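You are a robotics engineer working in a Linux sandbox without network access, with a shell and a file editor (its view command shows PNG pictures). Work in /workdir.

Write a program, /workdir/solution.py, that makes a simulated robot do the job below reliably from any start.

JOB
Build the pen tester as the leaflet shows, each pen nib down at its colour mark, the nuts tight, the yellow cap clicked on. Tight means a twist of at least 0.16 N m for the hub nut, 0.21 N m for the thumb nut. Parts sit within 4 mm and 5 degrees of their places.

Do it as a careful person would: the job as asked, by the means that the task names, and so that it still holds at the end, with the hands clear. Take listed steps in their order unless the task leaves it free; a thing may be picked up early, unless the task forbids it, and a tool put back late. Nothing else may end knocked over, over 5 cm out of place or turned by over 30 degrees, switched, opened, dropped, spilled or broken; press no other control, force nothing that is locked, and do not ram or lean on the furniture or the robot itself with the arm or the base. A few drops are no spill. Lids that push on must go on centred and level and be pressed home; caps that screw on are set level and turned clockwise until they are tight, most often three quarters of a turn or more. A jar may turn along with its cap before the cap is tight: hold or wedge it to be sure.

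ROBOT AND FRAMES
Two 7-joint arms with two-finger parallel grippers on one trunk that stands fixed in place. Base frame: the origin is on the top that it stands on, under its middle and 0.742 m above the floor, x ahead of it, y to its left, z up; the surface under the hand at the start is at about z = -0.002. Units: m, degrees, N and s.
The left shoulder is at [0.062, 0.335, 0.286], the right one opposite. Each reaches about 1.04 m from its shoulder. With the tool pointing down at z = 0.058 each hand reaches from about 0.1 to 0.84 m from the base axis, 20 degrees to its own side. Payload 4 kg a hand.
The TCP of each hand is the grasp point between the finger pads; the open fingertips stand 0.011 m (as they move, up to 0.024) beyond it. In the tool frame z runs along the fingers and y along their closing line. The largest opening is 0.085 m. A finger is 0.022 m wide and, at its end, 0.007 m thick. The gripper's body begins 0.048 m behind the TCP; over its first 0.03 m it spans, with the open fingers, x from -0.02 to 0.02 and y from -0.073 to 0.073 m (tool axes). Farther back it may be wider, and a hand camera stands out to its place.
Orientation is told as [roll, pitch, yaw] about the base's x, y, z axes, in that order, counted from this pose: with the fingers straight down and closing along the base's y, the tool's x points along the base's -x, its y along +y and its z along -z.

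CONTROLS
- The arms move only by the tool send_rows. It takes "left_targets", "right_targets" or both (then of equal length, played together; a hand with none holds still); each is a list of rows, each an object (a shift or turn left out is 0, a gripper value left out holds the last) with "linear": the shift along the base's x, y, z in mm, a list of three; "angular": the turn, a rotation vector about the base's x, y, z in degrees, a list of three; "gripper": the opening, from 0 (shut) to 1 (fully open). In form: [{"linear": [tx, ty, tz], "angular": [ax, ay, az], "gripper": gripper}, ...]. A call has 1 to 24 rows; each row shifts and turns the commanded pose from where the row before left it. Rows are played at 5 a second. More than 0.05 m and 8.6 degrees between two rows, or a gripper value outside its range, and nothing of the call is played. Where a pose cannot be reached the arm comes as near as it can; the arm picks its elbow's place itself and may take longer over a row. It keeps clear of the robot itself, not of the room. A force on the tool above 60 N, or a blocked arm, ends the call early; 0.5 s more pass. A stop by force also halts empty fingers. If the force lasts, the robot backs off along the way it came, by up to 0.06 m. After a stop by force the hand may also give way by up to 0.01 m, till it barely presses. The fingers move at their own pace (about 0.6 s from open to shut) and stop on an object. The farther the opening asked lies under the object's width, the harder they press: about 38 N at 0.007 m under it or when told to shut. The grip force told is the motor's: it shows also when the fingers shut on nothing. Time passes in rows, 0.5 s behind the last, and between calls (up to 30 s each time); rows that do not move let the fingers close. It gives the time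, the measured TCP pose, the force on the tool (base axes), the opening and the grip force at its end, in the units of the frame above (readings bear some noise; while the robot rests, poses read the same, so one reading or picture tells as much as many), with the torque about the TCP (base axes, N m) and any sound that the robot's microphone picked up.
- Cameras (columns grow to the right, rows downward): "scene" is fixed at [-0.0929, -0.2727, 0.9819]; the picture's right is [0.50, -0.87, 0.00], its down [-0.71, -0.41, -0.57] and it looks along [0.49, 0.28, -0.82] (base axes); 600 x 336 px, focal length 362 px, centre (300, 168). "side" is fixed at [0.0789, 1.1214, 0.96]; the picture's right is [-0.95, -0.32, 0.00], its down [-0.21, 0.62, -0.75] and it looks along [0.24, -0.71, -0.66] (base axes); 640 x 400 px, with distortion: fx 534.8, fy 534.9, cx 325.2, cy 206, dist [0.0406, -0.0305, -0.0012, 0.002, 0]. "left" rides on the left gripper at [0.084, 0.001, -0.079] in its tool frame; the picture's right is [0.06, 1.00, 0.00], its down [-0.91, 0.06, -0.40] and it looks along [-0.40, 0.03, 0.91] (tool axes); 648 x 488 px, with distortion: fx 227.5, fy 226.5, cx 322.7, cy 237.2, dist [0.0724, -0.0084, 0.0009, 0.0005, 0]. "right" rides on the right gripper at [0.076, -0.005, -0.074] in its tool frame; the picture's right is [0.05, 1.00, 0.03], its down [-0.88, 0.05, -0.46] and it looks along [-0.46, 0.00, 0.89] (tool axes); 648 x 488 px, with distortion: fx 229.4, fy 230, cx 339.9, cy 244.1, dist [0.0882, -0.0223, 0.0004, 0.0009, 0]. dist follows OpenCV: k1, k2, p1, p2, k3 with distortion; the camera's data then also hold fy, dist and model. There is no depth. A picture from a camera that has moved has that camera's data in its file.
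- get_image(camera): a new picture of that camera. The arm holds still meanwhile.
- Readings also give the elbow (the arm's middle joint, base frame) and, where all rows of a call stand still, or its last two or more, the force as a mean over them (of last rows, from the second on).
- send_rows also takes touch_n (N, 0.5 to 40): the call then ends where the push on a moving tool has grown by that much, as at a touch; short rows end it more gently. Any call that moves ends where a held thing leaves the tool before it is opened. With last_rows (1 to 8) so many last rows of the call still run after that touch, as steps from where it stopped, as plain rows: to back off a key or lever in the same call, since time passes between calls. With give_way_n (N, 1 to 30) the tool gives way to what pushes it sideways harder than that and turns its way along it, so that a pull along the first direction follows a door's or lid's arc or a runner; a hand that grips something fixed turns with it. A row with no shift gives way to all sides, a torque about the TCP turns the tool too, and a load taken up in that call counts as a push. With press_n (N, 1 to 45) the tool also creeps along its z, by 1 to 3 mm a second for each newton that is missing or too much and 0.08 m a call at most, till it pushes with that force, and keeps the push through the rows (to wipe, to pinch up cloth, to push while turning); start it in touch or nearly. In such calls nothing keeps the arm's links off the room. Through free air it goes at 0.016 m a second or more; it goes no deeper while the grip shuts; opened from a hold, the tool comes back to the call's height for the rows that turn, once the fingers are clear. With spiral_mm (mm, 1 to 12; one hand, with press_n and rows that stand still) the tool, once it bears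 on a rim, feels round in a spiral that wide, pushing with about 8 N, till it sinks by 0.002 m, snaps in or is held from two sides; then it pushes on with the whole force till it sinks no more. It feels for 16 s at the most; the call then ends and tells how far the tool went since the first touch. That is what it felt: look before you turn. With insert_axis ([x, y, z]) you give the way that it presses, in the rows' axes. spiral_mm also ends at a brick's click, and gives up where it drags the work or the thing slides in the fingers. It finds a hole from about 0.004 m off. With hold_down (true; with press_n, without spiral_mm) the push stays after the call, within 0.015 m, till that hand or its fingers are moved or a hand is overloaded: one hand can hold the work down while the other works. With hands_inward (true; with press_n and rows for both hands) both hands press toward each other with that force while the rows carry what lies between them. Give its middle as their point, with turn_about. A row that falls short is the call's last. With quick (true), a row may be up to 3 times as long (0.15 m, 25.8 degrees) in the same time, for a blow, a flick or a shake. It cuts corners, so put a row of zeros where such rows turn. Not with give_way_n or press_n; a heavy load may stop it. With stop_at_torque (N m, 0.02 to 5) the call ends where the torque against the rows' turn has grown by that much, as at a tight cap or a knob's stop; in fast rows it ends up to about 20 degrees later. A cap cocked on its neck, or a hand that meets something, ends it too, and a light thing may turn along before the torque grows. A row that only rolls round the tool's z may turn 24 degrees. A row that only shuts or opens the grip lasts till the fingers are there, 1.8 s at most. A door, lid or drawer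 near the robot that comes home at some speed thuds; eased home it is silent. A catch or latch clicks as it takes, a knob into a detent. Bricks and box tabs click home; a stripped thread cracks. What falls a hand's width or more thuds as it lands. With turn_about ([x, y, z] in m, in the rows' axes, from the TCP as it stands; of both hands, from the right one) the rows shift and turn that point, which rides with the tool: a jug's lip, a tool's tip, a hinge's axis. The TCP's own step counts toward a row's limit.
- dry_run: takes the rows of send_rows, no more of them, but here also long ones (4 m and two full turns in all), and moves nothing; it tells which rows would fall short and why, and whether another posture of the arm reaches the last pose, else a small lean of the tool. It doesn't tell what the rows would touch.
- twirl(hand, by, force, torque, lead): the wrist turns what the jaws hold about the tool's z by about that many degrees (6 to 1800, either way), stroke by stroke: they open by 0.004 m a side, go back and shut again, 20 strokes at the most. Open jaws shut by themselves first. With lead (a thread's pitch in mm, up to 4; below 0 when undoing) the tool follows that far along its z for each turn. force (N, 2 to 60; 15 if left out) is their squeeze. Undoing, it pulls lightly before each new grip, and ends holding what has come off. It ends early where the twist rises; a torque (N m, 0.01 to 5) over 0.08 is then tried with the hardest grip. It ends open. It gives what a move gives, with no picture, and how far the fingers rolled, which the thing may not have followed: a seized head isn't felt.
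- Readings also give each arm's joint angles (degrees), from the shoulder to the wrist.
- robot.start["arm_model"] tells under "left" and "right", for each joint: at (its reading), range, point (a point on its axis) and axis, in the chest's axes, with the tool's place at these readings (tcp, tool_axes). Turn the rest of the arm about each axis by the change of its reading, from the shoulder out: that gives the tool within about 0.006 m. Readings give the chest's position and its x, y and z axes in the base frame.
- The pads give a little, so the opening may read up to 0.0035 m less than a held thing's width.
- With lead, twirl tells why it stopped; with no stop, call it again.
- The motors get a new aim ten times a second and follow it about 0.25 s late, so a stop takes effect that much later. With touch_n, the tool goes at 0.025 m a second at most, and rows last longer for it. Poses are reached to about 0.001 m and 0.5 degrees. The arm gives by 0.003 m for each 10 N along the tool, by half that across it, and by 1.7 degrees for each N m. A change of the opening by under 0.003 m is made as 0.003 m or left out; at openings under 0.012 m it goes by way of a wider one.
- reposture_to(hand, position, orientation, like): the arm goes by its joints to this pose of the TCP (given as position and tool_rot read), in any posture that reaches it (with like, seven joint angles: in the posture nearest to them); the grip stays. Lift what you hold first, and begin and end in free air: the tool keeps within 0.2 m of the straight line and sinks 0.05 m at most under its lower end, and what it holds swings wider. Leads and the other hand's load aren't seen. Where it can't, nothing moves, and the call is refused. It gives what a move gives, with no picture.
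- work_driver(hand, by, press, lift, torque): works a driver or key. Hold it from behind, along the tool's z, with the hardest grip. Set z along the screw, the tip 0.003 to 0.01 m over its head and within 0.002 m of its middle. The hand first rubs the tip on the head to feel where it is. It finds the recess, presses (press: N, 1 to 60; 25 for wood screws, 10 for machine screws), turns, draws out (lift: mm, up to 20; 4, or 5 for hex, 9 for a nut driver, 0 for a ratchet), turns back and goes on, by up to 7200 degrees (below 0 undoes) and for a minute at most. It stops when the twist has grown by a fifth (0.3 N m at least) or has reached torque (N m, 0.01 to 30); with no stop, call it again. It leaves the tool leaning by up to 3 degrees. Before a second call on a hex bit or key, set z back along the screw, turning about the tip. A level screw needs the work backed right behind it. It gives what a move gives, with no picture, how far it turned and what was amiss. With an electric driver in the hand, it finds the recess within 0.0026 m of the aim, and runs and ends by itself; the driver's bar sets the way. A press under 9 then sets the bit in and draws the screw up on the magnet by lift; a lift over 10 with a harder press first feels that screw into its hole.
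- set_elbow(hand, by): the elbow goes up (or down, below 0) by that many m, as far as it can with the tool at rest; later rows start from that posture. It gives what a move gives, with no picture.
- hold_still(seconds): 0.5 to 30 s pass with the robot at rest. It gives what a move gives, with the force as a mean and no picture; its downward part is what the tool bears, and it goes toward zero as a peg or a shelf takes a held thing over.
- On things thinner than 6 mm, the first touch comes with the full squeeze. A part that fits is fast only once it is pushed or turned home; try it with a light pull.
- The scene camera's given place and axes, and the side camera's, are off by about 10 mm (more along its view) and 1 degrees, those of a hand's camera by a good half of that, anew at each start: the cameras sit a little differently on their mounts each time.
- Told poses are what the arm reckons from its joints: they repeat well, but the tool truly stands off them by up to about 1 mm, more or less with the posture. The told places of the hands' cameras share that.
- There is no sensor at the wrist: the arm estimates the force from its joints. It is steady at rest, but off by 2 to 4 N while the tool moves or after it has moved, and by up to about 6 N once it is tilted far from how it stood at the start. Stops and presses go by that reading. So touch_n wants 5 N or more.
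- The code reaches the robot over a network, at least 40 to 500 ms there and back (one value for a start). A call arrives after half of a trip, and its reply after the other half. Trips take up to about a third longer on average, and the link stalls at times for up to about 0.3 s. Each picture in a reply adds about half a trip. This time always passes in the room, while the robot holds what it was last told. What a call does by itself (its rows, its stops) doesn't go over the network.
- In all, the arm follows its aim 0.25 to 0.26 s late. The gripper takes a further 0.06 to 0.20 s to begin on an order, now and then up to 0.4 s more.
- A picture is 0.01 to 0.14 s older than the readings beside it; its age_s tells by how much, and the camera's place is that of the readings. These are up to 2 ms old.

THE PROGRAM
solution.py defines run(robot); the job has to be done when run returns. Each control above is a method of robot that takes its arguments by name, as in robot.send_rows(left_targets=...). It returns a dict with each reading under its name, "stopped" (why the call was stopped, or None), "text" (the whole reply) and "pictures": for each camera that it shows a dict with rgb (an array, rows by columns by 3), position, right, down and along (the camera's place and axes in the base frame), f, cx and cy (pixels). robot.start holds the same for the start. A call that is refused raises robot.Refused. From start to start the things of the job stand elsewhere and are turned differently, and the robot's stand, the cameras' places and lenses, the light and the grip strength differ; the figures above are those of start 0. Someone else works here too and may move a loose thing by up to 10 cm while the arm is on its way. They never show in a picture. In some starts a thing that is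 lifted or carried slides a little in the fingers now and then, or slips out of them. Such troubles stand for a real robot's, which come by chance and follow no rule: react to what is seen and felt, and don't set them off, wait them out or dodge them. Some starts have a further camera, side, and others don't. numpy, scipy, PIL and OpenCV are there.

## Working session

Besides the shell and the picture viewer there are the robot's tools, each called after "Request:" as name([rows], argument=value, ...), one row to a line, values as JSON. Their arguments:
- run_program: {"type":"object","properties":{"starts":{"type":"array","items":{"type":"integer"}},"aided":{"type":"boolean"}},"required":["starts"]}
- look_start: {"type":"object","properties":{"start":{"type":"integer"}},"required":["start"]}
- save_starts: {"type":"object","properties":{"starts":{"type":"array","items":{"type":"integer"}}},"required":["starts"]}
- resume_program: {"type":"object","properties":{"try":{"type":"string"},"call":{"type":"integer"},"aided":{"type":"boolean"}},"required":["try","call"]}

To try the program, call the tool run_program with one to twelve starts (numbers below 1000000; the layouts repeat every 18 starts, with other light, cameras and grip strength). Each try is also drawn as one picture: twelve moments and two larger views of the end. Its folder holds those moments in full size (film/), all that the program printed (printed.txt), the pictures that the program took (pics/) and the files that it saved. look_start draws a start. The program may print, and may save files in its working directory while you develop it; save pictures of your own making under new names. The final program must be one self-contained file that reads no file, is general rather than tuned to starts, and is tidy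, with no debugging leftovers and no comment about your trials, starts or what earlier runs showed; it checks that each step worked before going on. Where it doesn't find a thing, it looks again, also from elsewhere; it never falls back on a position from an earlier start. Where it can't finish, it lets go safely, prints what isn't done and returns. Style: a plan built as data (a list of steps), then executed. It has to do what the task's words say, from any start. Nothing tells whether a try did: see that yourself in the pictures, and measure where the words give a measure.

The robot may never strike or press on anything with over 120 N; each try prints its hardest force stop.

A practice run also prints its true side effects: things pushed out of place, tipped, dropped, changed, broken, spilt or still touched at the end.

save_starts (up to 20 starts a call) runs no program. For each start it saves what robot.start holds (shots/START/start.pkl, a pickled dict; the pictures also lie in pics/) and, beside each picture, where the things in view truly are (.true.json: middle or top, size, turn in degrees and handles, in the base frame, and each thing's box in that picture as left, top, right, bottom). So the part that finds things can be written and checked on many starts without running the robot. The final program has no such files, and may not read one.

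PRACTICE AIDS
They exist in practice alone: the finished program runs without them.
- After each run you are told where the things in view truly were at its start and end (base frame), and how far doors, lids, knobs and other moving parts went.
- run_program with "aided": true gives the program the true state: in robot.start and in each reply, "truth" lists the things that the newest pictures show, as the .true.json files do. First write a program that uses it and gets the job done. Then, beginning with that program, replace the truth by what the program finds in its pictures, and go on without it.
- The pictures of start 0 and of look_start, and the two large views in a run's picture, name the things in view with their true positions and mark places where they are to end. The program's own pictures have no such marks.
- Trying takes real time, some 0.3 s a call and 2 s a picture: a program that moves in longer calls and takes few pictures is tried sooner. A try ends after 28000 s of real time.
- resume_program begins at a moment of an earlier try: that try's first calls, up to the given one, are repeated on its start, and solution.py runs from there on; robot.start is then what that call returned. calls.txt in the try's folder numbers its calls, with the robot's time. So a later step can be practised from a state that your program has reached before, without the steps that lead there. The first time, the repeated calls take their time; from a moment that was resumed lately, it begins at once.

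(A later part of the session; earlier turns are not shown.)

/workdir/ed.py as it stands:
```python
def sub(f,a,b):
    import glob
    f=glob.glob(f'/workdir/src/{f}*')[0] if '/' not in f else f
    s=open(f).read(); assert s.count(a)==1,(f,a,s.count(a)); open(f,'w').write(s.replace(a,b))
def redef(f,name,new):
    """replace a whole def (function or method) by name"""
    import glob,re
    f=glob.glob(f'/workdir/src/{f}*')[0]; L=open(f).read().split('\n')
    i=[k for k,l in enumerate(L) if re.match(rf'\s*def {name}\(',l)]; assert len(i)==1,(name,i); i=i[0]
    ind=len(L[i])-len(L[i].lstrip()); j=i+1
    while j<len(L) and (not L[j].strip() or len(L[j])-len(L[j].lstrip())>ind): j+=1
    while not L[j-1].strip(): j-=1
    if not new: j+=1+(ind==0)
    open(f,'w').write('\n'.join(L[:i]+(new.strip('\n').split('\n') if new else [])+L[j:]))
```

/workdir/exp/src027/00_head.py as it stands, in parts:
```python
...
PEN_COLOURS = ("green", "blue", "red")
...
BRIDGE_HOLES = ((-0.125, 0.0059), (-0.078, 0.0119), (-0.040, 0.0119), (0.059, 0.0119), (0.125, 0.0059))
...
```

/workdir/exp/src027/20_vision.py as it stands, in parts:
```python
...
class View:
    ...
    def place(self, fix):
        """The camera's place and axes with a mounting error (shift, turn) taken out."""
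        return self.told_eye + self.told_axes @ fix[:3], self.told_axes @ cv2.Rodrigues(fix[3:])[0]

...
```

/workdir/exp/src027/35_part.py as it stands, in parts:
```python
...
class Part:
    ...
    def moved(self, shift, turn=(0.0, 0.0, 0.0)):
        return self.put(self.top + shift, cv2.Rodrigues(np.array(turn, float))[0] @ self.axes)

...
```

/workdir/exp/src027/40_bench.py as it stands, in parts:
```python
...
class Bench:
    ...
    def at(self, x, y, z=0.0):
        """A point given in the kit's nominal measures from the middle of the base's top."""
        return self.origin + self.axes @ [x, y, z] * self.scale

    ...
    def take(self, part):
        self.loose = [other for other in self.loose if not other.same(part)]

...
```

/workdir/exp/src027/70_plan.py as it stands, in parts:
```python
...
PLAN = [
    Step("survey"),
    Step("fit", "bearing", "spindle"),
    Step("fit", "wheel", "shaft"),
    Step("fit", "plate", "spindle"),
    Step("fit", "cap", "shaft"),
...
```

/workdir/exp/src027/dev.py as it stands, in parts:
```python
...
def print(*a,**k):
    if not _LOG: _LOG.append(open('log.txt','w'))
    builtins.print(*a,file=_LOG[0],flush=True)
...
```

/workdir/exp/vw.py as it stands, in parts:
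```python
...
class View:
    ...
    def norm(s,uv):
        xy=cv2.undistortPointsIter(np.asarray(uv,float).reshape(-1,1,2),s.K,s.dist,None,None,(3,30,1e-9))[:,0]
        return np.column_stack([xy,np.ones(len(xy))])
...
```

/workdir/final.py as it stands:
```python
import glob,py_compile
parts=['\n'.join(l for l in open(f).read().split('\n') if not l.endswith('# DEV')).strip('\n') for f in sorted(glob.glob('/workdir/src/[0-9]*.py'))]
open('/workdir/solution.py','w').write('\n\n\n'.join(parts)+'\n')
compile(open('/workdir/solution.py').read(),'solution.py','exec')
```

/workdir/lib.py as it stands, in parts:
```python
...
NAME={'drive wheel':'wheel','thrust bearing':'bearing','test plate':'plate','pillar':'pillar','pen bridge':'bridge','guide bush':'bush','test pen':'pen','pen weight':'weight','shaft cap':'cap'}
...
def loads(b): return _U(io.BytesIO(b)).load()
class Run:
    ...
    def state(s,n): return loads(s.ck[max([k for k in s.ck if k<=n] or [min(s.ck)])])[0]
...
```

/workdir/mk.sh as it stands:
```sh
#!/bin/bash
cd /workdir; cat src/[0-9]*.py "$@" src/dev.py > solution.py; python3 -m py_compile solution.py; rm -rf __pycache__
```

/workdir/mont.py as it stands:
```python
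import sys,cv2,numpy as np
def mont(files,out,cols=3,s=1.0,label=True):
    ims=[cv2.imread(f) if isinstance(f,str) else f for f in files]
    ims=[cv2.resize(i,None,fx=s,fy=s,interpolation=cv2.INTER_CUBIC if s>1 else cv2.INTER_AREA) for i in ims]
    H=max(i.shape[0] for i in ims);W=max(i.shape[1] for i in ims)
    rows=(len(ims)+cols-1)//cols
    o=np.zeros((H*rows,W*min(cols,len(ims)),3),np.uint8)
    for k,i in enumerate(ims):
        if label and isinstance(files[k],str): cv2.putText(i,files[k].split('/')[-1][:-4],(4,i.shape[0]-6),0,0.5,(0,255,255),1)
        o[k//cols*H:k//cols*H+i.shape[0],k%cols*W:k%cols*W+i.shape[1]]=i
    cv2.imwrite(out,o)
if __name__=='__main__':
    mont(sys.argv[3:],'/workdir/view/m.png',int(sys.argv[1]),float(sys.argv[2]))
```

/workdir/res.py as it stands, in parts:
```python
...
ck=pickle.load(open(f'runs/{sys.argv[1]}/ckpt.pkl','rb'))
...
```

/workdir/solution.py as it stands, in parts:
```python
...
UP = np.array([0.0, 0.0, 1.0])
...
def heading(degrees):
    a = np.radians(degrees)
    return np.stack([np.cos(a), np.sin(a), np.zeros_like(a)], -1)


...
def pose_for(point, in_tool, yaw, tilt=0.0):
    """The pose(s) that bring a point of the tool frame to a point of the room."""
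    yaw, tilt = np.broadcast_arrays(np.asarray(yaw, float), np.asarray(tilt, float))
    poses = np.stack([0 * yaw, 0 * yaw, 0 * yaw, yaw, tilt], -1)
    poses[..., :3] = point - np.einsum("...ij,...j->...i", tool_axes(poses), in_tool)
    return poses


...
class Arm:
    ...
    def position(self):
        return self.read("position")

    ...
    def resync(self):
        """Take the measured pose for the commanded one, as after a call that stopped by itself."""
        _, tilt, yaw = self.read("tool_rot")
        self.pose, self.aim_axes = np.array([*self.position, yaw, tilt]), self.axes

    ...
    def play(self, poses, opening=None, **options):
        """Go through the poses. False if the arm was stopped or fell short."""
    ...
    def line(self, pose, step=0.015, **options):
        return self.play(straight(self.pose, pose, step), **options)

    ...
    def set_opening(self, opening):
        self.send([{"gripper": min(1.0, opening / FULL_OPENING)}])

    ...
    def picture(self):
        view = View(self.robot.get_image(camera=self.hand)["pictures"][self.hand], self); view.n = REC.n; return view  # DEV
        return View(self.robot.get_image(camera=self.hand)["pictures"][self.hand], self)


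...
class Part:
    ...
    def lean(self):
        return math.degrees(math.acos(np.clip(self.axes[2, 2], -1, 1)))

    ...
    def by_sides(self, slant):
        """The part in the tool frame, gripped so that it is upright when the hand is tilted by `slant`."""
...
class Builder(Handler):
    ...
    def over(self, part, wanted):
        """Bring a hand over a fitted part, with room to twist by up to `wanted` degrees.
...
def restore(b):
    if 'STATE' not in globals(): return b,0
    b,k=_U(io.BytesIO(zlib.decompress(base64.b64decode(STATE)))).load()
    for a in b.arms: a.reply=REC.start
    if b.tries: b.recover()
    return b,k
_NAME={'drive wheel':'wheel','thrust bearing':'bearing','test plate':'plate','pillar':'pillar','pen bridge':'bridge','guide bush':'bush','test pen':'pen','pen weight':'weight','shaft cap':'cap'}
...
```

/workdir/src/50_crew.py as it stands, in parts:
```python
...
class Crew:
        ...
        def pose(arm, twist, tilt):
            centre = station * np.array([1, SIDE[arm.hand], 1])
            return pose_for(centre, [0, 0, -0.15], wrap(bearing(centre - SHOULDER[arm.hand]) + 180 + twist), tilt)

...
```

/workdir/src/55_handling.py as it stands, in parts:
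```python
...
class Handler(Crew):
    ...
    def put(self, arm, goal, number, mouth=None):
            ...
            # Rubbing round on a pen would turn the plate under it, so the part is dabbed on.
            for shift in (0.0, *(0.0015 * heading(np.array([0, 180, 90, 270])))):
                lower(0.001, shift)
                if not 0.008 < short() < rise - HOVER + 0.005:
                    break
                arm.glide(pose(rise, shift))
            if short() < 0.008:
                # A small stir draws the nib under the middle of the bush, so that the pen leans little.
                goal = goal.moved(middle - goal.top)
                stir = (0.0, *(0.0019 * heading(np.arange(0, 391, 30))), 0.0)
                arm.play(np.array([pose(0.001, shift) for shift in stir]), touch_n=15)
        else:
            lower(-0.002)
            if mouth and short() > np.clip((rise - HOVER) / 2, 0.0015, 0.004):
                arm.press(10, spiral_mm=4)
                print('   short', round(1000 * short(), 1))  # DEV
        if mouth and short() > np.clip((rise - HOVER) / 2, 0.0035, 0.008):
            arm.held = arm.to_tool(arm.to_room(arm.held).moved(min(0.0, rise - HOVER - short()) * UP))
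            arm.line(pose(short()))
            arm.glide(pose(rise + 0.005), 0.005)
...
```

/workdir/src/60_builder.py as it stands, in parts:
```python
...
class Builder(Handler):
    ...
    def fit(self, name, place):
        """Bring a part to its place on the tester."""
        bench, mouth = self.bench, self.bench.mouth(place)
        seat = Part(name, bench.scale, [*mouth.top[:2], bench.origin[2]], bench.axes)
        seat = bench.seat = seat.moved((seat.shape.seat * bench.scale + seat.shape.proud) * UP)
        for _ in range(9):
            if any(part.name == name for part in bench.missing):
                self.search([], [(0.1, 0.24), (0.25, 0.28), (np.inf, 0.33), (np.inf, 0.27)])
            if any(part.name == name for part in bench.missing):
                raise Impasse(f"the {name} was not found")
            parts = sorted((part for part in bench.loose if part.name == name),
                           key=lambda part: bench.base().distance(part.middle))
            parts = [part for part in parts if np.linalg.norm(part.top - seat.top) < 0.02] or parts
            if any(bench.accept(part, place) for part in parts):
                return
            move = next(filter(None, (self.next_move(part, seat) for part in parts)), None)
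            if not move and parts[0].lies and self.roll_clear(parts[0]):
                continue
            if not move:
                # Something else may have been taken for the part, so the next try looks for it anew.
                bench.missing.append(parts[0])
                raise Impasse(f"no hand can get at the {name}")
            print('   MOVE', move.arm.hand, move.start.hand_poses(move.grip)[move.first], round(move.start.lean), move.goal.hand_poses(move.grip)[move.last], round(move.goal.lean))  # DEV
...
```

```bash
cd /workdir && cat > t62.py <<'E'
from lib import *
for d in sys.argv[1:]:
    R=Run(d); B=R.state(1e9).bench; print(d,'scale',round(B.scale,2),[ (k,PLAN[loads(R.ck[k])[1]].place[0]) for k in sorted(R.ck) if PLAN[loads(R.ck[k])[1]].part=='weight'])
    for c in PEN_COLOURS:
        P={k:B.built[c+' mark',k] for k in ('bush','pen','weight')}; x=min((x for x,_ in BRIDGE_HOLES),key=lambda x:np.linalg.norm((B.at(x,0)-P['pen'].top)[:2]))
        f=lambda p:'%.1f,%.1f'%tuple(1000*((p-B.at(x,0))@B.axes)[:2])
        last={}; out=[]
        for n in R.ns:
            for t in R.log[n][2].get('truth') or []:
                k=NAME.get(t['name'])
                if k in P and np.linalg.norm(t['centre']-P[k].middle)<0.008:
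                    s=f(np.array(t['centre']))+('/%d'%t['tilt'] if k=='pen' else '')
                    if last.get(k)!=s: out.append(f'#{n}{k[0]} {s}'); last[k]=s
        print('  ',c[0],'seat',f(P['weight'].top),'::','  '.join(out))
E
python3 t62.py 029_start1026 029_start1030 029_start1033 029_start1036 029_start1060 029_start1027; cat res.py
```

```text
029_start1026 scale 0.96 [(707, 'g'), (726, 'b'), (745, 'r')]
   g seat -0.2,0.7 :: #610b -0.3,1.0  #669b -0.0,0.0  #669p -0.0,0.0/0  #724p -0.0,0.0/1  #724w -1.7,-1.5  #766p -0.0,0.0/2  #766w -1.5,-2.4
   b seat 0.7,0.7 :: #628b 0.3,1.0  #687b 0.6,0.1  #687p -0.7,0.8/0  #743p 0.6,0.1/1  #743w 1.3,1.3  #766b 0.3,1.0  #766p 0.3,1.0/2  #766w 1.0,2.2
   r seat 0.7,-0.4 :: #649b 1.0,0.3  #705p 1.0,0.3/1  #743p 1.0,0.3/2  #766p 0.1,0.1/1  #766w -1.9,-0.4  #766b 0.1,0.1
029_start1030 scale 0.98 [(742, 'g'), (761, 'b'), (787, 'r')]
   g seat 0.0,-0.7 :: #624b 0.1,-0.7  #703p 1.0,-0.9/0  #722p 0.1,-0.7/0  #759w -0.5,1.5  #759p 0.2,0.3/1
   b seat -0.1,-1.2 :: #644b -0.1,-0.9  #722p 1.1,-0.1/0  #740p -0.1,-0.9/0  #785p -1.0,-0.7/1  #785w -3.2,-1.3
   r seat 0.1,-1.3 :: #678b 0.4,-0.8  #740p -0.8,-1.6/1  #759p 0.4,-0.8/0  #804p 0.4,-0.8/1  #804w 1.6,-0.0
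029_start1033 scale 1.05 [(666, 'g'), (686, 'b'), (706, 'r')]
   g seat 0.5,-0.2 :: #566b 0.3,0.7  #628b 0.3,-0.3  #628p 0.3,-0.3/0  #664p -0.7,0.7/1  #684b 0.3,0.7  #684w 2.2,1.8  #684p 0.3,0.7/2
   b seat 0.1,0.4 :: #585b -0.2,0.7  #646p -0.2,0.7/0  #664p -1.2,0.7/0  #704w 3.8,1.8  #704p 0.8,0.7/2  #704b 0.8,0.7  #729p 0.8,0.7/3
   r seat 0.1,-0.6 :: #609b 0.6,-0.4  #664p 1.6,0.6/0  #664b 0.6,0.6  #729p -0.4,0.5/1  #729w -1.4,-0.5
029_start1036 scale 0.94 [(635, 'g'), (654, 'b'), (679, 'r')]
   g seat -0.2,0.9 :: #531b -0.2,1.1  #597p -0.2,1.1/0  #652p -0.2,1.1/2  #652w -0.2,4.1
   b seat 0.1,-0.2 :: #559b -0.1,0.2  #615p -0.1,0.2/0  #677b -0.1,1.2  #677w -1.1,0.1  #677p -0.1,0.2/1
   r seat 0.2,0.1 :: #579b 0.6,0.4  #633p 0.6,1.4/0  #701p -0.4,0.4/2  #701w -1.4,1.4  #701b -0.4,0.4
029_start1060 scale 0.98 [(861, 'g'), (884, 'b'), (907, 'r')]
   g seat -0.7,1.3 :: #761b 0.8,-0.5  #823p 0.8,-0.5/0  #882p 0.0,0.2/3  #882w -1.4,1.6
   b seat 0.2,-0.2 :: #784b 0.4,-0.9  #841b 1.1,-0.2  #841p 1.1,-0.2/1  #905w 2.5,1.3  #905p 1.1,-0.2/2
   r seat -0.6,0.4 :: #804b 1.0,-0.7  #859p 1.6,-0.0/0  #925p 0.2,-0.0/1  #925b 0.2,-0.0  #925w -0.5,0.6
029_start1027 scale 0.98 [(705, 'g'), (720, 'g'), (787, 'b'), (813, 'r')]
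   g seat -0.4,-0.9 :: #605b -0.7,0.4  #667p -1.7,0.4/0  #685p -0.7,0.4/0  #785b 0.3,0.3  #785w -0.7,-0.6  #785p -0.7,0.4/1  #839b -0.7,0.4  #839w -0.7,-1.6
   b seat -0.4,-0.6 :: #628b -0.3,0.2  #685p 0.7,0.1/0  #703p -0.3,0.2/1  #811b -0.3,1.2  #811w -1.3,-0.8  #839b -0.3,0.2  #839w -1.3,-1.8
   r seat -0.9,-0.6 :: #649b 0.1,0.2  #703p 0.1,0.2/0  #839p 0.1,0.2/1  #839w 0.1,-0.8  #839b 0.1,1.2
"""res.py RUN CALL : build solution.py that resumes from that checkpoint"""
import sys,pickle,zlib,base64,os
ck=pickle.load(open(f'runs/{sys.argv[1]}/ckpt.pkl','rb'))
open('/tmp/state.py','w').write(f"STATE={base64.b64encode(zlib.compress(ck[int(sys.argv[2])]))!r}\n"+''.join(a+'\n' for a in sys.argv[3:]))
os.system('./mk.sh /tmp/state.py')
```

```bash
cd /workdir && cat mk.sh; python3 - <<'E'
import pickle
print(sorted(pickle.load(open('/workdir/runs/029_start1036/ckpt.pkl','rb')))[-3:])
E
cat > exp/lean.py <<'E'
def _run(robot):
    b,_=restore(None); B=b.bench; arm=b.active; rng=np.random.default_rng(1)
    def truth(w):
        arm.picture(); o={}
        for t in REC.truth:
            k=_NAME.get(t['name'])
            if k in('pen','weight','bush') and np.linalg.norm((t['centre']-w.top)[:2])<0.01: o[k]=t
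        return o
    def fmt(o,w):
        f=lambda k:'%.1f %.1f'%tuple(1000*((o[k]['centre']-w.middle)@B.axes)[:2]) if k in o else 'nan nan'
        return f"{f('weight')} {f('pen')} {o['pen']['tilt'] if 'pen' in o else 'nan'}"
    for rep in range(REPS):
      for c in ('green','red'):
        w=B.built[c+' mark','weight']; arm,_,yaws=b.over(w,10); yaw=yaws.mean(); top=w.by_sides(0).top
        P=lambda h,s=0.0: pose_for(w.top+h*UP+s,top,yaw)
        for r,mode in VARIANTS:
            arm.line(P(0.0),0.01); arm.set_opening(0.0)
            push=0.0045*heading(rng.uniform(0,360))
            arm.play(np.array([P(0.001),P(0.001,push/2),P(0.001,push),P(0.001,push),P(0.001,push),P(0.001,push/2),P(0.001)]+[P(0.001,r*h) for h in heading(np.arange(0,391,30))]+[P(0.001)]))
            if 'touch' in mode: arm.line(P(-0.004),0.001,touch_n=6)
            if 'zero' in mode: arm.line(P(-0.0008),0.001)
            a=truth(w)
            if 'soft' in mode: arm.set_opening(2*w.radius+0.001)
            arm.set_opening(2*w.radius+0.012); o=truth(w)
            arm.resync()
            print('RES',r,mode,c,fmt(a,w),fmt(o,w),round(arm.position[2]-P(0)[2],4))
      arm.line(P(0.04),0.01)
E
cat > /tmp/extra.py <<'E'
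REPS=6
VARIANTS=[(0.0,'drop'),(0.0019,'drop'),(0.003,'drop'),(0.0019,'touch'),(0.003,'touch'),(0.003,'zero_soft')]
E
sed -i 's/^      arm.line(P(0.04),0.01)/        arm.line(P(0.04),0.01)/' exp/lean.py
K=$(python3 -c "import pickle;print(max(pickle.load(open('/workdir/runs/029_start1036/ckpt.pkl','rb'))))"); python3 res.py 029_start1036 $K; cat /tmp/extra.py exp/lean.py >> solution.py; python3 -m py_compile solution.py; echo $K; grep -n "^ *$K\b" runs/029_start1036/calls.txt | cut -c1-100
```

```text
#!/bin/bash
cd /workdir; cat src/[0-9]*.py "$@" src/dev.py > solution.py; python3 -m py_compile solution.py; rm -rf __pycache__
[654, 679, 703]
703
703:703 1497.9 s get_image
```

Request:
resume_program(try="029_start1036", call=703, aided=true)

```text
start 1036: the program ran to its end; ended at 2358 s after 543 calls; force stops 0; side effects: none; picture: runs/030_start1036/film.png
truly, at the start (base frame, m): drive wheel middle [0.184, 0.382, 0.009], turned 140.0 degrees; thrust bearing middle [0.439, -0.316, 0.002], turned 172.0 degrees; test plate middle [0.241, 0.208, 0.008], turned 117.0 degrees; pillar middle [0.398, -0.374, 0.032], turned -135.0 degrees; pillar middle [0.399, -0.281, 0.032], turned 113.0 degrees; pen bridge middle [0.134, -0.537, 0.002], turned 105.0 degrees; guide bush middle [0.259, -0.34, 0.013], turned 168.0 degrees; test pen middle [0.447, 0.225, 0.066], turned -91.0 degrees; pen weight middle [0.332, -0.444, 0.008], turned -113.0 degrees; guide bush middle [0.188, 0.004, 0.013], turned -176.0 degrees; test pen middle [0.446, 0.173, 0.066], turned -91.0 degrees; pen weight middle [0.613, 0.271, 0.008], turned -101.0 degrees; guide bush middle [0.315, 0.352, 0.013], turned -95.0 degrees; test pen middle [0.448, 0.279, 0.066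], turned -91.0 degrees; pen weight middle [0.468, -0.009, 0.008], turned -117.0 degrees; shaft cap middle [0.335, -0.364, 0.004], turned -125.0 degrees
truly, at the end (base frame, m): drive wheel middle [0.259, -0.17, 0.042], turned 179.0 degrees; thrust bearing middle [0.326, -0.091, 0.035], turned -139.0 degrees; test plate middle [0.326, -0.091, 0.052], turned 45.0 degrees; pillar middle [0.324, -0.208, 0.065], turned -127.0 degrees; pillar middle [0.328, 0.026, 0.065], turned 122.0 degrees; pen bridge middle [0.326, -0.091, 0.105], turned -91.0 degrees; guide bush middle [0.326, -0.053, 0.104], turned 129.0 degrees; test pen middle [0.327, -0.017, 0.11], turned -173.0 degrees; pen weight middle [0.325, -0.049, 0.173], turned -28.0 degrees; guide bush middle [0.325, -0.146, 0.106], turned 100.0 degrees; test pen middle [0.326, -0.053, 0.111], turned -105.0 degrees; pen weight middle [0.327, -0.008, 0.172], turned -164.0 degrees; guide bush middle [0.327, -0.018, 0.106], turned 146.0 degrees; test pen middle [0.325, -0.147, 0.11], turned 123.0 degrees; pen weight middle [0.326, -0.156, 0.172], turned -96.0 degrees; shaft cap middle [0.258, -0.17, 0.062], turned -97.0 degrees
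real 2703 cpu 5
```

```bash
cd /workdir && grep RES runs/030_start1036/log.txt | awk '{printf "%s %-9s %s held %5.1f %5.1f t%s | free %5.1f %5.1f = %4.1f t%s dz %s\n",$2,$3,substr($4,1,1),$5,$6,$9,$10,$11,sqrt($10*$10+$11*$11),$14,$15}'
```

```text
0.0 drop      g held   0.0   0.3 t1 | free   2.1  -1.7 =  2.7 t2 dz 0.002
0.0019 drop      g held   2.0   0.3 t2 | free   2.0   0.3 =  2.0 t2 dz 0.0004
0.003 drop      g held   3.0   1.3 t3 | free   4.0   2.3 =  4.6 t4 dz 0.0005
0.0019 touch     g held   4.0   0.3 t3 | free   4.0   0.3 =  4.0 t3 dz -0.0008
0.003 touch     g held   5.0   0.4 t4 | free   5.0   0.4 =  5.0 t4 dz -0.0036
0.003 zero_soft g held   5.0  -0.6 t4 | free   5.0   0.4 =  5.0 t4 dz -0.0003
0.0 drop      r held  -1.6   0.3 t1 | free  -1.6   2.3 =  2.8 t1 dz 0.0009
0.0019 drop      r held  -0.6   0.3 t1 | free  -1.5  -0.7 =  1.7 t1 dz 0.0006
0.003 drop      r held  -1.6   0.3 t1 | free  -0.6   2.3 =  2.4 t2 dz 0.0017
0.0019 touch     r held  -0.6   0.3 t1 | free  -1.6   0.3 =  1.6 t2 dz -0.0013
0.003 touch     r held  -1.6   0.3 t2 | free  -2.6   1.3 =  2.9 t2 dz -0.0041
0.003 zero_soft r held  -1.6   0.3 t2 | free  -2.6   0.3 =  2.6 t2 dz -0.0005
0.0 drop      g held   6.0   0.4 t5 | free   6.0   0.4 =  6.0 t5 dz 0.0011
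0.0019 drop      g held   7.0   1.4 t6 | free   7.0   1.4 =  7.1 t6 dz 0.0008
0.003 drop      g held   6.0  -0.6 t6 | free   7.0  -0.6 =  7.0 t6 dz 0.0012
0.0019 touch     g held   8.0   1.4 t6 | free   8.0   1.4 =  8.1 t7 dz -0.0007
0.003 touch     g held   9.0   0.4 t7 | free   9.0   0.4 =  9.0 t7 dz -0.0036
0.003 zero_soft g held   9.0  -0.6 t7 | free   9.0   0.4 =  9.0 t7 dz -0.0053
0.0 drop      r held  -2.6   0.3 t3 | free  -3.6   0.3 =  3.6 t4 dz 0.0012
0.0019 drop      r held  -4.6   0.3 t3 | free  -4.6   0.3 =  4.6 t4 dz 0.0014
0.003 drop      r held  -4.6   0.3 t4 | free  -4.6   1.3 =  4.8 t4 dz 0.0011
0.0019 touch     r held  -4.6   1.3 t4 | free  -5.6   0.2 =  5.6 t5 dz -0.0013
0.003 touch     r held  -5.6   1.2 t5 | free  -6.6   1.2 =  6.7 t5 dz -0.0011
0.003 zero_soft r held  -5.6   0.2 t5 | free  -6.6   0.2 =  6.6 t5 dz -0.0005
0.0 drop      g held   9.0   0.4 t7 | free   9.0   0.4 =  9.0 t7 dz 0.0007
0.0019 drop      g held   9.0   0.4 t8 | free   9.0   0.4 =  9.0 t8 dz 0.0007
0.003 drop      g held   9.0   0.4 t7 | free   0.0   0.0 =  0.0 t8 dz 0.0014
0.0019 touch     g held   0.0   0.0 t8 | free   0.0   0.0 =  0.0 t8 dz 0.0001
0.003 touch     g held   0.0   0.0 t8 | free   0.0   0.0 =  0.0 t8 dz 0.0001
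0.003 zero_soft g held   0.0   0.0 t8 | free   0.0   0.0 =  0.0 t8 dz -0.0013
0.0 drop      r held  -8.6   0.2 t7 | free  -8.6   0.2 =  8.6 t7 dz 0.0019
0.0019 drop      r held  -8.6   0.2 t7 | free  -8.6   0.2 =  8.6 t7 dz 0.0011
0.003 drop      r held  -8.6   0.2 t7 | free  -8.6   0.2 =  8.6 t7 dz 0.0008
0.0019 touch     r held  -8.6   1.2 t7 | free  -9.6   1.2 =  9.7 t7 dz -0.0012
0.003 touch     r held  -9.6   1.2 t8 | free  -9.6   0.2 =  9.6 t8 dz -0.0012
0.003 zero_soft r held  -9.6   1.2 t8 | free  -9.6   1.2 =  9.7 t8 dz -0.0007
0.0 drop      g held   0.0   0.0 t8 | free   9.0   0.4 =  9.0 t8 dz 0.0009
0.0019 drop      g held   0.0   0.0 t8 | free   9.0   0.4 =  9.0 t8 dz 0.001
0.003 drop      g held   9.0   1.4 t8 | free   9.0   1.4 =  9.1 t8 dz 0.0011
0.0019 touch     g held   0.0   0.0 t8 | free   9.0   0.4 =  9.0 t8 dz -0.0005
0.003 touch     g held   0.0   0.0 t8 | free   9.0   0.4 =  9.0 t8 dz -0.0004
0.003 zero_soft g held   9.0   0.4 t7 | free   9.0   0.4 =  9.0 t7 dz -0.0002
0.0 drop      r held  -8.6   0.2 t7 | free  -8.6   0.2 =  8.6 t7 dz 0.0009
0.0019 drop      r held  -8.6   0.2 t7 | free  -8.6   1.2 =  8.7 t7 dz 0.0008
0.003 drop      r held  -8.6   1.2 t7 | free  -8.6   1.2 =  8.7 t7 dz 0.0015
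0.0019 touch     r held  -8.6   1.2 t7 | free  -9.6   1.2 =  9.7 t7 dz -0.0014
0.003 touch     r held  -8.6   1.2 t8 | free  -9.6   1.2 =  9.7 t8 dz -0.0011
0.003 zero_soft r held  -9.6   0.2 t8 | free  -9.6   0.2 =  9.6 t8 dz -0.001
0.0 drop      g held   9.0   0.4 t7 | free   9.0   0.4 =  9.0 t7 dz 0.0012
0.0019 drop      g held   9.0   0.4 t7 | free   9.0   1.4 =  9.1 t7 dz 0.0006
0.003 drop      g held   9.0   0.4 t8 | free   9.0   0.4 =  9.0 t7 dz 0.0022
0.0019 touch     g held   0.0   0.0 t8 | free   0.0   0.0 =  0.0 t8 dz -0.0012
0.003 touch     g held   0.0   0.0 t8 | free   0.0   0.0 =  0.0 t8 dz 0.0003
0.003 zero_soft g held   0.0   0.0 t8 | free   0.0   0.0 =  0.0 t8 dz -0.0007
0.0 drop      r held  -9.6   1.2 t8 | free  -9.6   1.2 =  9.7 t8 dz 0.0006
0.0019 drop      r held  -9.6   0.2 t8 | free  -9.6   0.2 =  9.6 t7 dz 0.0012
0.003 drop      r held  -9.6   0.2 t7 | free  -8.6   0.2 =  8.6 t7 dz 0.0008
0.0019 touch     r held  -8.6   1.2 t7 | free  -9.6   1.2 =  9.7 t8 dz -0.0011
0.003 touch     r held  -8.6   1.2 t7 | free  -8.6   0.2 =  8.6 t7 dz -0.0008
0.003 zero_soft r held  -8.6   0.2 t7 | free  -8.6   0.2 =  8.6 t7 dz -0.0011
0.0 drop      g held   9.0   0.4 t7 | free   9.0   0.4 =  9.0 t8 dz 0.0011
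0.0019 drop      g held   0.0   0.0 t8 | free   9.0   0.4 =  9.0 t8 dz 0.0016
0.003 drop      g held   9.0   0.4 t8 | free   9.0   0.4 =  9.0 t8 dz -0.0001
0.0019 touch     g held   0.0   0.0 t9 | free   0.0   0.0 =  0.0 t9 dz -0.0003
0.003 touch     g held   0.0   0.0 t9 | free   0.0   0.0 =  0.0 t9 dz -0.004
0.003 zero_soft g held   0.0   0.0 t9 | free   0.0   0.0 =  0.0 t9 dz -0.0039
0.0 drop      r held  -8.6   1.2 t7 | free  -8.6   1.2 =  8.7 t7 dz 0.0013
0.0019 drop      r held  -8.6   0.2 t7 | free  -8.6   0.2 =  8.6 t7 dz 0.0003
0.003 drop      r held  -9.6   0.2 t8 | free  -8.6   1.2 =  8.7 t7 dz 0.0009
0.0019 touch     r held  -8.6   1.2 t7 | free  -9.6   1.2 =  9.7 t8 dz -0.0007
0.003 touch     r held  -8.6   0.2 t7 | free  -9.6   0.2 =  9.6 t8 dz -0.0016
0.003 zero_soft r held  -9.6   0.2 t8 | free  -9.6   0.2 =  9.6 t8 dz -0.0037
```

```bash
cd /workdir && python3 - <<'E'
from ed import *
sub('/workdir/exp/lean.py',"            arm.line(P(0.0),0.01); arm.set_opening(0.0)\n","""            if o is None: o=truth(w)
            arm.line(P(0.0,(o['weight']['centre']-w.middle)*[1,1,0]),0.01); arm.set_opening(0.0)
""")
sub('/workdir/exp/lean.py',"        for r,mode in VARIANTS:\n","        o=None\n        for r,mode in VARIANTS:\n")
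sub('/workdir/exp/lean.py',"push=0.0045*","push=0.0035*")
sub('/workdir/exp/lean.py',"<0.01: o[k]","<0.015: o[k]")
sub('/workdir/exp/lean.py',"if 'touch' in mode: arm.line(P(-0.004),0.001,touch_n=6)","if 'touch' in mode: arm.line(P(-0.002),0.001,touch_n=6)")
E
cat > /tmp/extra.py <<'E'
REPS=5
VARIANTS=[(0.0,'drop'),(0.0019,'drop'),(0.0,'touch'),(0.0019,'touch'),(0.003,'touch'),(0.0019,'zero_soft')]
E
python3 res.py 029_start1036 703; cat /tmp/extra.py exp/lean.py >> solution.py; python3 -m py_compile solution.py
```

```text
(no output)
```

Request:
resume_program(try="029_start1036", call=703, aided=true)

```text
start 1036: the program ran to its end; ended at 2216 s after 471 calls; force stops 0; side effects: none; picture: runs/031_start1036/film.png
truly, at the start (base frame, m): drive wheel middle [0.184, 0.382, 0.009], turned 140.0 degrees; thrust bearing middle [0.439, -0.316, 0.002], turned 172.0 degrees; test plate middle [0.241, 0.208, 0.008], turned 117.0 degrees; pillar middle [0.398, -0.374, 0.032], turned -135.0 degrees; pillar middle [0.399, -0.281, 0.032], turned 113.0 degrees; pen bridge middle [0.134, -0.537, 0.002], turned 105.0 degrees; guide bush middle [0.259, -0.34, 0.013], turned 168.0 degrees; test pen middle [0.447, 0.225, 0.066], turned -91.0 degrees; pen weight middle [0.332, -0.444, 0.008], turned -113.0 degrees; guide bush middle [0.188, 0.004, 0.013], turned -176.0 degrees; test pen middle [0.446, 0.173, 0.066], turned -91.0 degrees; pen weight middle [0.613, 0.271, 0.008], turned -101.0 degrees; guide bush middle [0.315, 0.352, 0.013], turned -95.0 degrees; test pen middle [0.448, 0.279, 0.066], turned -91.0 degrees; pen weight middle [0.468, -0.009, 0.008], turned -117.0 degrees; shaft cap middle [0.335, -0.364, 0.004], turned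 -125.0 degrees
truly, at the end (base frame, m): drive wheel middle [0.259, -0.17, 0.042], turned 179.0 degrees; test plate middle [0.325, -0.091, 0.052], turned 45.0 degrees; pillar middle [0.324, -0.208, 0.065], turned -127.0 degrees; pillar middle [0.328, 0.026, 0.065], turned 122.0 degrees; pen bridge middle [0.326, -0.091, 0.105], turned -91.0 degrees; guide bush middle [0.326, -0.053, 0.104], turned 129.0 degrees; test pen middle [0.327, -0.017, 0.111], turned 175.0 degrees; pen weight middle [0.325, -0.05, 0.173], turned -27.0 degrees; guide bush middle [0.325, -0.146, 0.104], turned 45.0 degrees; test pen middle [0.326, -0.053, 0.111], turned -104.0 degrees; pen weight middle [0.327, -0.016, 0.173], turned 165.0 degrees; guide bush middle [0.327, -0.017, 0.104], turned 96.0 degrees; test pen middle [0.325, -0.145, 0.111], turned 146.0 degrees; pen weight middle [0.327, -0.144, 0.173], turned -117.0 degrees; shaft cap middle [0.258, -0.17, 0.062], turned -97.0 degrees; hub nut middle [0.326, -0.091, 0.07], turned 157.0 degrees
real 2777 cpu 5
```

```bash
cd /workdir && grep RES runs/031_start1036/log.txt | awk '{k=$2" "$3" "substr($4,1,1); s[k]=s[k] sprintf(" | t%s>%4.1f,%4.1f t%s",$9,$10,$11,$14); m[k]+=sqrt($10*$10+$11*$11)/5} END{for(k in s) printf "%-19s %.1f%s\n",k,m[k],s[k]}' | sort
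```

```text
0.0 drop g          2.2 | t1> 0.1,-2.7 t2 | t2>-3.0,-0.8 t2 | t1> 0.0, 1.3 t2 | t2>-0.0, 2.3 t2 | t1>-1.0, 1.2 t2
0.0 drop r          2.3 | t1> 1.4, 2.4 t2 | t1>-1.6, 0.3 t2 | t0> 0.5,-1.6 t1 | t1> 2.5,-0.6 t2 | t1>-2.6, 1.3 t2
0.0 touch g         1.9 | t1>-0.0, 2.3 t2 | t1>-2.0, 0.2 t2 | t1> 1.0, 0.3 t1 | t0>-1.0,-0.8 t1 | t1> 2.1,-1.7 t2
0.0 touch r         2.6 | t1> 1.5,-1.6 t2 | t1> 1.5,-1.6 t2 | t1> 1.5,-1.6 t2 | t1> 1.4, 2.4 t2 | t1> 2.4, 2.4 t2
0.0019 drop g       2.3 | t1> 1.0, 2.3 t2 | t0> 0.0, 1.3 t1 | t1>-0.0, 2.3 t2 | t0>-0.0, 2.3 t1 | t1>-2.0, 2.2 t2
0.0019 drop r       2.0 | t1> 0.5,-0.6 t1 | t0>-1.6, 2.3 t1 | t1>-1.6, 1.3 t1 | t1>-1.6, 1.3 t2 | t1>-1.6, 1.3 t1
0.0019 touch g      2.4 | t1>-0.0, 2.3 t1 | t1>-0.0, 2.3 t2 | t1> 2.0, 1.3 t1 | t1> 1.0, 2.3 t2 | t2> 1.0, 2.3 t2
0.0019 touch r      1.4 | t0>-0.6, 1.3 t1 | t1> 2.4, 0.4 t2 | t0>-1.6, 0.3 t1 | t0> 0.5,-0.6 t1 | t0> 0.5,-0.6 t1
0.0019 zero_soft g  1.9 | t1> 1.0, 1.3 t1 | t0> 1.0, 1.3 t1 | t2> 2.0, 1.3 t2 | t2> 1.0, 1.3 t2 | t1>-2.0, 0.2 t1
0.0019 zero_soft r  1.8 | t1> 1.5,-0.6 t1 | t0> 2.4, 0.4 t1 | t1>-1.6, 0.3 t1 | t0> 1.4, 0.4 t1 | t1>-1.6, 0.3 t1
0.003 touch g       2.3 | t1>-0.0, 2.3 t2 | t1>-0.0, 2.3 t2 | t1>-0.0, 2.3 t2 | t1>-0.0, 2.3 t2 | t2>-0.0, 2.3 t2
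0.003 touch r       2.4 | t1>-0.6, 2.3 t2 | t1> 0.4, 2.4 t2 | t1>-0.6, 2.3 t1 | t1>-0.6, 2.3 t2 | t1> 0.4, 2.4 t2
```

```bash
cd /workdir && cat > tmp.py <<'E'
from ed import *
sub('55','''                goal = goal.moved(middle - goal.top)
                stir = (0.0, *(0.0019 * heading(np.arange(0, 391, 30))), 0.0)
                arm.play(np.array([pose(0.001, shift) for shift in stir]), touch_n=15)
''','''                goal = goal.moved(middle - goal.top + np.clip((goal.top - middle) / 2, -0.0007, 0.0007))
                stir = (0.0, *(0.0018 * heading(np.arange(0, 391, 30))), 0.0)
                arm.play(np.array([*(pose(0.001, shift) for shift in stir), pose(-0.0005)]), touch_n=15)
                arm.set_opening(arm.opening + 0.003)
''')
redef('40','accept','''
    def accept(self, part, place, leeway):
        """Enter the part as fitted if it sits at the seat, no farther aside than the leeway."""
        off, proud = part.top - self.seat.top, part.shape.proud
        if part.fallen or np.hypot(*off[:2]) > leeway or not -0.005 - proud < off[2] < 0.0035 + proud / 4:
            return False
        self.take(part)
        self.built[place, part.kind] = self.seat if part.shape.sway else part if proud else part.moved(-off * UP)
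        self.seat = None
        return True
''')
sub('60',"        for _ in range(9):\n","        for moves in range(9):\n")
sub('60',"""            if any(bench.accept(part, place) for part in parts):
""","""            # A leaning pen is set upright as its weight goes on, and the weight is put on anew if that fails.
            leeway = {"pen": 0.014, "weight": 0.003 + 0.0005 * moves}.get(seat.kind, 0.005)
            if any(bench.accept(part, place, leeway) for part in parts):
""")
E
python3 tmp.py; python3 final.py && ./mk.sh; sed -n 60,299p src/35_part.py
```

```text
        return min(self.below(depth)[2] - radius * math.sin(math.radians(self.lean))
                   for radius, *depths in self.sections for depth in depths)

    @property
    def lies(self):
        return 30 < self.lean < 150

    @property
    def fallen(self):
        return self.lean > 30

    @property
    def lying_lean(self):
        return 80.0 if self.kind == "bush" else 90.0

    def leans(self, fallen):
        """The leans at which it stands by itself, or lies as well."""
        standing = [] if self.kind == "pen" else [0.0] if self.reversible or self.kind == "plate" else [0.0, 180.0]
        return standing + [self.lying_lean] * (fallen and self.kind not in ("plate", "bridge"))

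    def same(self, other):
        return self.kind == other.kind and np.linalg.norm(self.middle - other.middle) < 0.012

    def core(self):
        """Points along its length."""
        half = self.axes[:, 0] * BRIDGE_LENGTH * self.scale / 2 if self.kind == "bridge" else self.top - self.middle
        return np.linspace(self.middle - half, self.middle + half, 60)

    @property
    def width(self):
        """For a part in the tool frame: how far apart it keeps the fingers."""
        return self.height if abs(self.axes[1, 2]) > 0.7 else 2 * self.radius

    @property
    def seat_slant(self):
        """How far the hand may be tilted when it fits the part."""
        return 2400 * self.shape.grip

    def by_sides(self, slant):
        """The part in the tool frame, gripped so that it is upright when the hand is tilted by `slant`."""
        sine, cosine = math.sin(math.radians(slant)), math.cos(math.radians(slant))
        reach = self.shape.grip * self.scale * (2 if self.kind == "bush" and abs(slant) > self.seat_slant else 1)
        depth = (self.sections[0][2] / 2 if abs(cosine) < 0.3
                 else reach - PAD * abs(sine) if cosine > 0 else 0.0025 + PAD * abs(sine))
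        past = (min(self.radius - 0.002, 0.013) - PAD * abs(cosine)) * (abs(sine) > 0.3)
        axes = TOOL_DOWN @ turned(0, -slant)
        return self.put(tip_depth(2 * self.radius) * UP + axes @ [past * np.sign(sine), 0, depth], axes)

    def by_ends(self, yaw):
        part = self.put(np.zeros(3), turned(yaw, 90))
        return part.moved((tip_depth(self.height) - 0.3 * self.sections[-1][0]) * UP - part.middle)

    def bite(self):
        """For a part in the tool frame: how far inside the pads' edges it bears on them."""
        line = np.linspace(self.below(0.001), self.below(self.sections[0][2] - 0.001), 40)
        inside = np.minimum(tip_depth(self.width) - line[:, 2], PAD - np.abs(line[:, 0])).max()
        return inside + 0.3 * self.radius * (abs(self.axes[1, 2]) > 0.7 or self.kind == "bridge")

    def grips(self):
        """All the ways to hold it."""
        grips = [self.by_sides(slant) for slant in range(-180, 180, 5)]
        if self.kind == "bridge":
            return grips + [grip.put(grip.top, grip.axes * [-1, -1, 1]) for grip in grips]
        offsets = (0, -0.004, 0.004, -0.007, 0.007)
        pairs = [(grip, grip.moved(off * grip.axes[:, 0])) for grip in grips for off in offsets[1:]]
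        grips += [aside for grip, aside in pairs if abs(grip.axes[0, 2]) < 0.2 or aside.bite() > grip.bite() + 0.0012]
        if self.height < FULL_OPENING - 0.003:
            grips += [self.by_ends(yaw).moved([off, 0, 0]) for yaw in (-90, 90) for off in offsets]
        return [grip for grip in grips if grip.bite() > 0.001]

    def hand_poses(self, grip):
        """The poses at which a hand with that grip has the part just here."""
        x, y, z = grip.axes[:, 2]
        slant, pitch = np.degrees([math.atan2(x, -z), math.atan2(-self.axes[2, 0], self.axes[2, 2])])
        if abs(y) > 0.7:
            turns, tilts = -math.copysign(90, y), np.arange(-30, 31, 5) if self.lies else np.zeros(0)
        elif self.kind == "bridge":
            turns, tilts = np.array([180 * (grip.axes[1, 1] < 0)]), slant + pitch * np.sign(grip.axes[1, 1])
        elif 3 < self.lean < 177:
            turns, tilts = np.array([0, 180]), slant + np.array([pitch, -pitch])
        else:
            turns, tilts = np.arange(0, 360, 10), slant + self.lean
        return pose_for(self.middle, grip.middle, wrap(self.yaw + turns), wrap(tilts))

    def has_room(self, solids):
        return all(solid.distance(self.middle) > 0.45 * min(self.radius, self.height / 2) for solid in solids)

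    def solids(self, margin=0.0):
        if self.kind == "bridge":
            half = np.array([BRIDGE_LENGTH * self.scale / 2, self.radius, self.height / 2])
            return [Solid(self.middle, half + margin, 0, self.axes)]
        return [Solid(self.below((a + b) / 2), (0, 0, (b - a) / 2 + margin), radius + margin, self.axes)
                for radius, a, b in self.sections]

    def balls(self):
        """Balls [x, y, z, radius] that fill the part."""
        if self.kind == "bridge":
            points = rectangle(self.middle, self.axes, BRIDGE_LENGTH * self.scale, 2 * self.radius - 0.012)[0]
            return np.column_stack([points, np.full(len(points), self.height / 2)])[::3]
        rings = [circle(self.below(depth), ring, self.axes, 3 + int(ring / 0.003))[0]
                 for radius, a, b in self.sections for depth in np.arange(b - 0.003, a, -0.02)
                 for ring in np.linspace(radius - 0.003, 0, 2 + int(radius / 0.04))]
        return np.array([(*point, 0.003) for ring in rings for point in ring])

    def face(self, upper=True):
        """The edges on its top or its bottom face."""
        centre = self.below(0.0 if upper else self.height)
        if self.kind == "bridge":
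            holes = [circle(centre + x * self.scale * self.axes[:, 0], radius * self.scale, self.axes, 24)
                     for x, radius in BRIDGE_HOLES]
            return joined([rectangle(centre, self.axes, BRIDGE_LENGTH * self.scale, 2 * self.radius), *holes])
        return joined([circle(centre, radius * self.scale, self.axes, count) for radius, count
                       in zip(self.shape.top if upper else self.shape.bottom, (48, 32))] or [np.zeros((2, 0, 3))])

    def sides(self, eye):
        """The edges of its round body: each section's two flanks as seen from the eye, and its rims."""
        edges, axis = [], self.axes[:, 2]
        toward = eye - self.top - axis * ((eye - self.top) @ axis)
        for radius, a, b in self.sections:
            near = min(0.95, radius / max(np.linalg.norm(toward), 1e-6))
            for side in (-1, 1):
                out = radius * (near * unit(toward) + side * math.sqrt(1 - near ** 2) * np.cross(axis, unit(toward)))
                edges.append(segment(self.below(a) + out, self.below(b) + out, 2 + round((b - a) / self.scale / 0.002)))
            if a == 0 and b < self.height:
                edges.append(circle(self.below(b), radius, self.axes, 32))
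        return joined(edges)

    def outline(self, eye, whole):
        """Edges to look for: those of the whole part, or just the clear ones on its upper side."""
        edges = [circle(self.below(depth * self.scale), radius * self.scale, self.axes, 48 + int(500 * radius))
                 for radius, depth in LEDGES.get(self.kind, ())]
        if whole and self.kind not in ("bridge", "plate"):
            edges += [self.face(self.lean >= 90), self.sides(eye)]
            edges += [circle(self.below(depth * self.scale), self.radius, self.axes)
                      for depth in BANDS.get(self.kind, ())]
        return joined([self.face(self.lean < 90), *edges])

    def skin(self):
        """Points of its surface that show its colour, and the surface's normals there."""
        radius, _, end = self.sections[0]
        axis, out = self.axes[:, 2], circle(0, 1, self.axes, 16)[0]
        if self.kind == "pen":
            return joined((self.below(share * end) + radius * out, out) for share in (0.08, 0.13, 0.18, 0.23))
        rings = [(self.top + 0.8 * radius * out, axis + 0 * out),
                 (self.below(self.height) + 0.8 * self.sections[-1][0] * out, -axis + 0 * out)]
        return joined(rings * (self.kind != "wheel")
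                      + [(self.below(share * end) + radius * out, out) for share in (0.35, 0.65)])

    def tones(self, views, solids=()):
        """The tones of the skin that faces the cameras."""
        points, normals = self.skin()
        return np.concatenate([view.tones(points)[((unit(view.eye - points) * normals).sum(1) > 0.25)
                                                  & view.shows(points) & ~hidden(view.eye, points, solids)]
                               for view in views])

    def in_sight(self, eye, whole, solids=()):
        points, tangents = self.outline(eye, whole)
        free = ~hidden(eye, points, [*solids, *self.solids(-0.0004)])
        return points[free], tangents[free]

    def spots(self):
        """A few points that have to be in sight for the part to be recognised."""
        face = self.face(self.lean < 90)[0]
        return (self.middle + self.skin()[0][::4]) / 2 if self.lies or not len(face) else face[::4]

    def best_views(self, views, solids=(), count=3):
        """The nearest views that have it in plain sight."""
        spots = self.spots()
        good = (view for view in sorted(views, key=lambda view: np.linalg.norm(view.eye - self.middle))
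                if unit(view.eye - self.middle)[2] > 0.4 and view.shows(spots).mean() > 0.6
                and (view.shows(spots) & ~hidden(view.eye, spots, solids)).mean() > 0.6)
        return list(itertools.islice(good, count))

    def nudged(self, views, reach, frame=np.eye(3), whole=None, solids=(), step=0.0007):
        """The part at the shift, within `reach` along each of the frame's axes, that suits the pictures best."""
        ticks = [step * np.arange(-round(far / step), round(far / step) + 1) for far in reach]
        shifts = np.array(list(itertools.product(*ticks))) @ frame.T
        score = -0.06 * np.linalg.norm(shifts, axis=1) / max(reach)
        for view in views:
            points, tangents = self.in_sight(view.eye, self.fallen if whole is None else whole, solids)
            if len(points) > 8:
                score += view.edge_score(points + shifts[:, None], tangents) / len(views)
        return self.moved(shifts[score.argmax()])

    def fitted(self, views, spread, frame=np.eye(3), whole=None, solids=(), reaches=(3, 2, 1.5, 1)):
        """The part laid onto the pictures' edges; `spread` limits its shifts and turns along the frame's axes."""
        whole = self.fallen if whole is None else whole
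        change, _ = fit_outline(
            views, lambda p, eye: self.moved(frame @ p[:3], frame @ p[3:]).outline(eye, whole),
            np.zeros(6), np.maximum(spread, 1e-7), reaches, [*solids, *self.solids(-0.0004)])
        return self.moved(frame @ change[:3], frame @ change[3:])

    def sunk(self, view):
        """For a part in the fingers: how far the hand's camera clearly shows it to have slid down."""
        points, tangents = self.in_sight(view.eye, True)
        rims, sinks = np.abs(tangents[:, 2]) < 0.9, np.arange(-0.002, 0.016, 0.0005)
        aside = 0.0005 * np.array(list(itertools.product(range(-2, 3), range(-1, 2), [0]))) @ view.tool.T
        scores = view.edge_score(points[rims] + (aside - sinks[:, None, None] * UP)[:, :, None], tangents[rims]).max(1)
        return sinks[scores.argmax()] * (scores.max() > 1.4 * max(0.05, scores[sinks < 0.002].max()) + 0.05)

    def swung(self, view):
        """For a pen in the fingers: the pen at the lean at which the picture shows its barrel's colour to end."""
        def colour(pen, depth):
            out = circle(0, 1, pen.axes)[0]
            points = pen.below(depth * self.scale) + self.radius * out[np.argsort(out @ (view.eye - pen.top))[-16:]]
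            return np.mean(view.tones(points) @ COLOURS[self.colour]) if view.shows(points).all() else np.nan

        pens = [self.moved(0, turn * view.tool[:, 1]) for turn in np.linspace(-0.05, 0.05, 51)]
        fades = np.nan_to_num([colour(pen, BARREL[1] - 0.002) - colour(pen, BARREL[1] + 0.002) for pen in pens])
        return pens[fades.argmax()] if fades.max() > 0.08 else self

    def edge_score(self, view, whole, solids=()):
        points, tangents = self.in_sight(view.eye, whole, solids)
        return view.edge_score(points, tangents) if len(points) > 8 else 0.0

    def reversed_in(self, views):
        """Whether the pictures show its flange or its blind bore at the other end."""
        if self.kind == "bush" and not self.lies:
            rim = circle(self.below(self.height * self.fallen), self.shape.top[0] * self.scale)
            flange_up = np.mean([view.edge_score(*rim) for view in views])
            return flange_up > 0.42 if self.fallen else flange_up < 0.24
        shifts, votes = 0.0006 * np.array(list(itertools.product((-1, 0, 1), repeat=3))), 0.0
        for view, radius, side in itertools.product(views, self.blind_bore, (-1, 1)):
            end = self.middle + side * (self.top - self.middle)
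            points, tangents = circle(end, radius, self.axes)
            facing = max(0.0, side * unit(view.eye - end) @ self.axes[:, 2] - 0.25) * view.shows(points).all()
            votes += side * facing * (view.edge_score(points + shifts[:, None], tangents).max() - 0.22)
        return votes > 0.015

    def likeness(self, views, solids=()):
        """How surely the pictures show this part just here and this way up, from about 0 to 1."""
        if not views:
            return 0.0
        shape = np.mean([self.edge_score(view, self.fallen, solids) for view in views])
        for radius in self.blind_bore:
            on_top = [view.edge_score(*circle(self.top, radius, self.axes))
                      * (unit(view.eye - self.top) @ self.axes[:, 2] > 0.3) for view in views]
            shape -= 0.5 * max(0.0, np.mean(on_top))
        fitting = colour_is(self.tones(views, solids), self.colour)
        return shape * min(1.0, (2 * fitting.sum() + 1) / (len(fitting) + 1))
```

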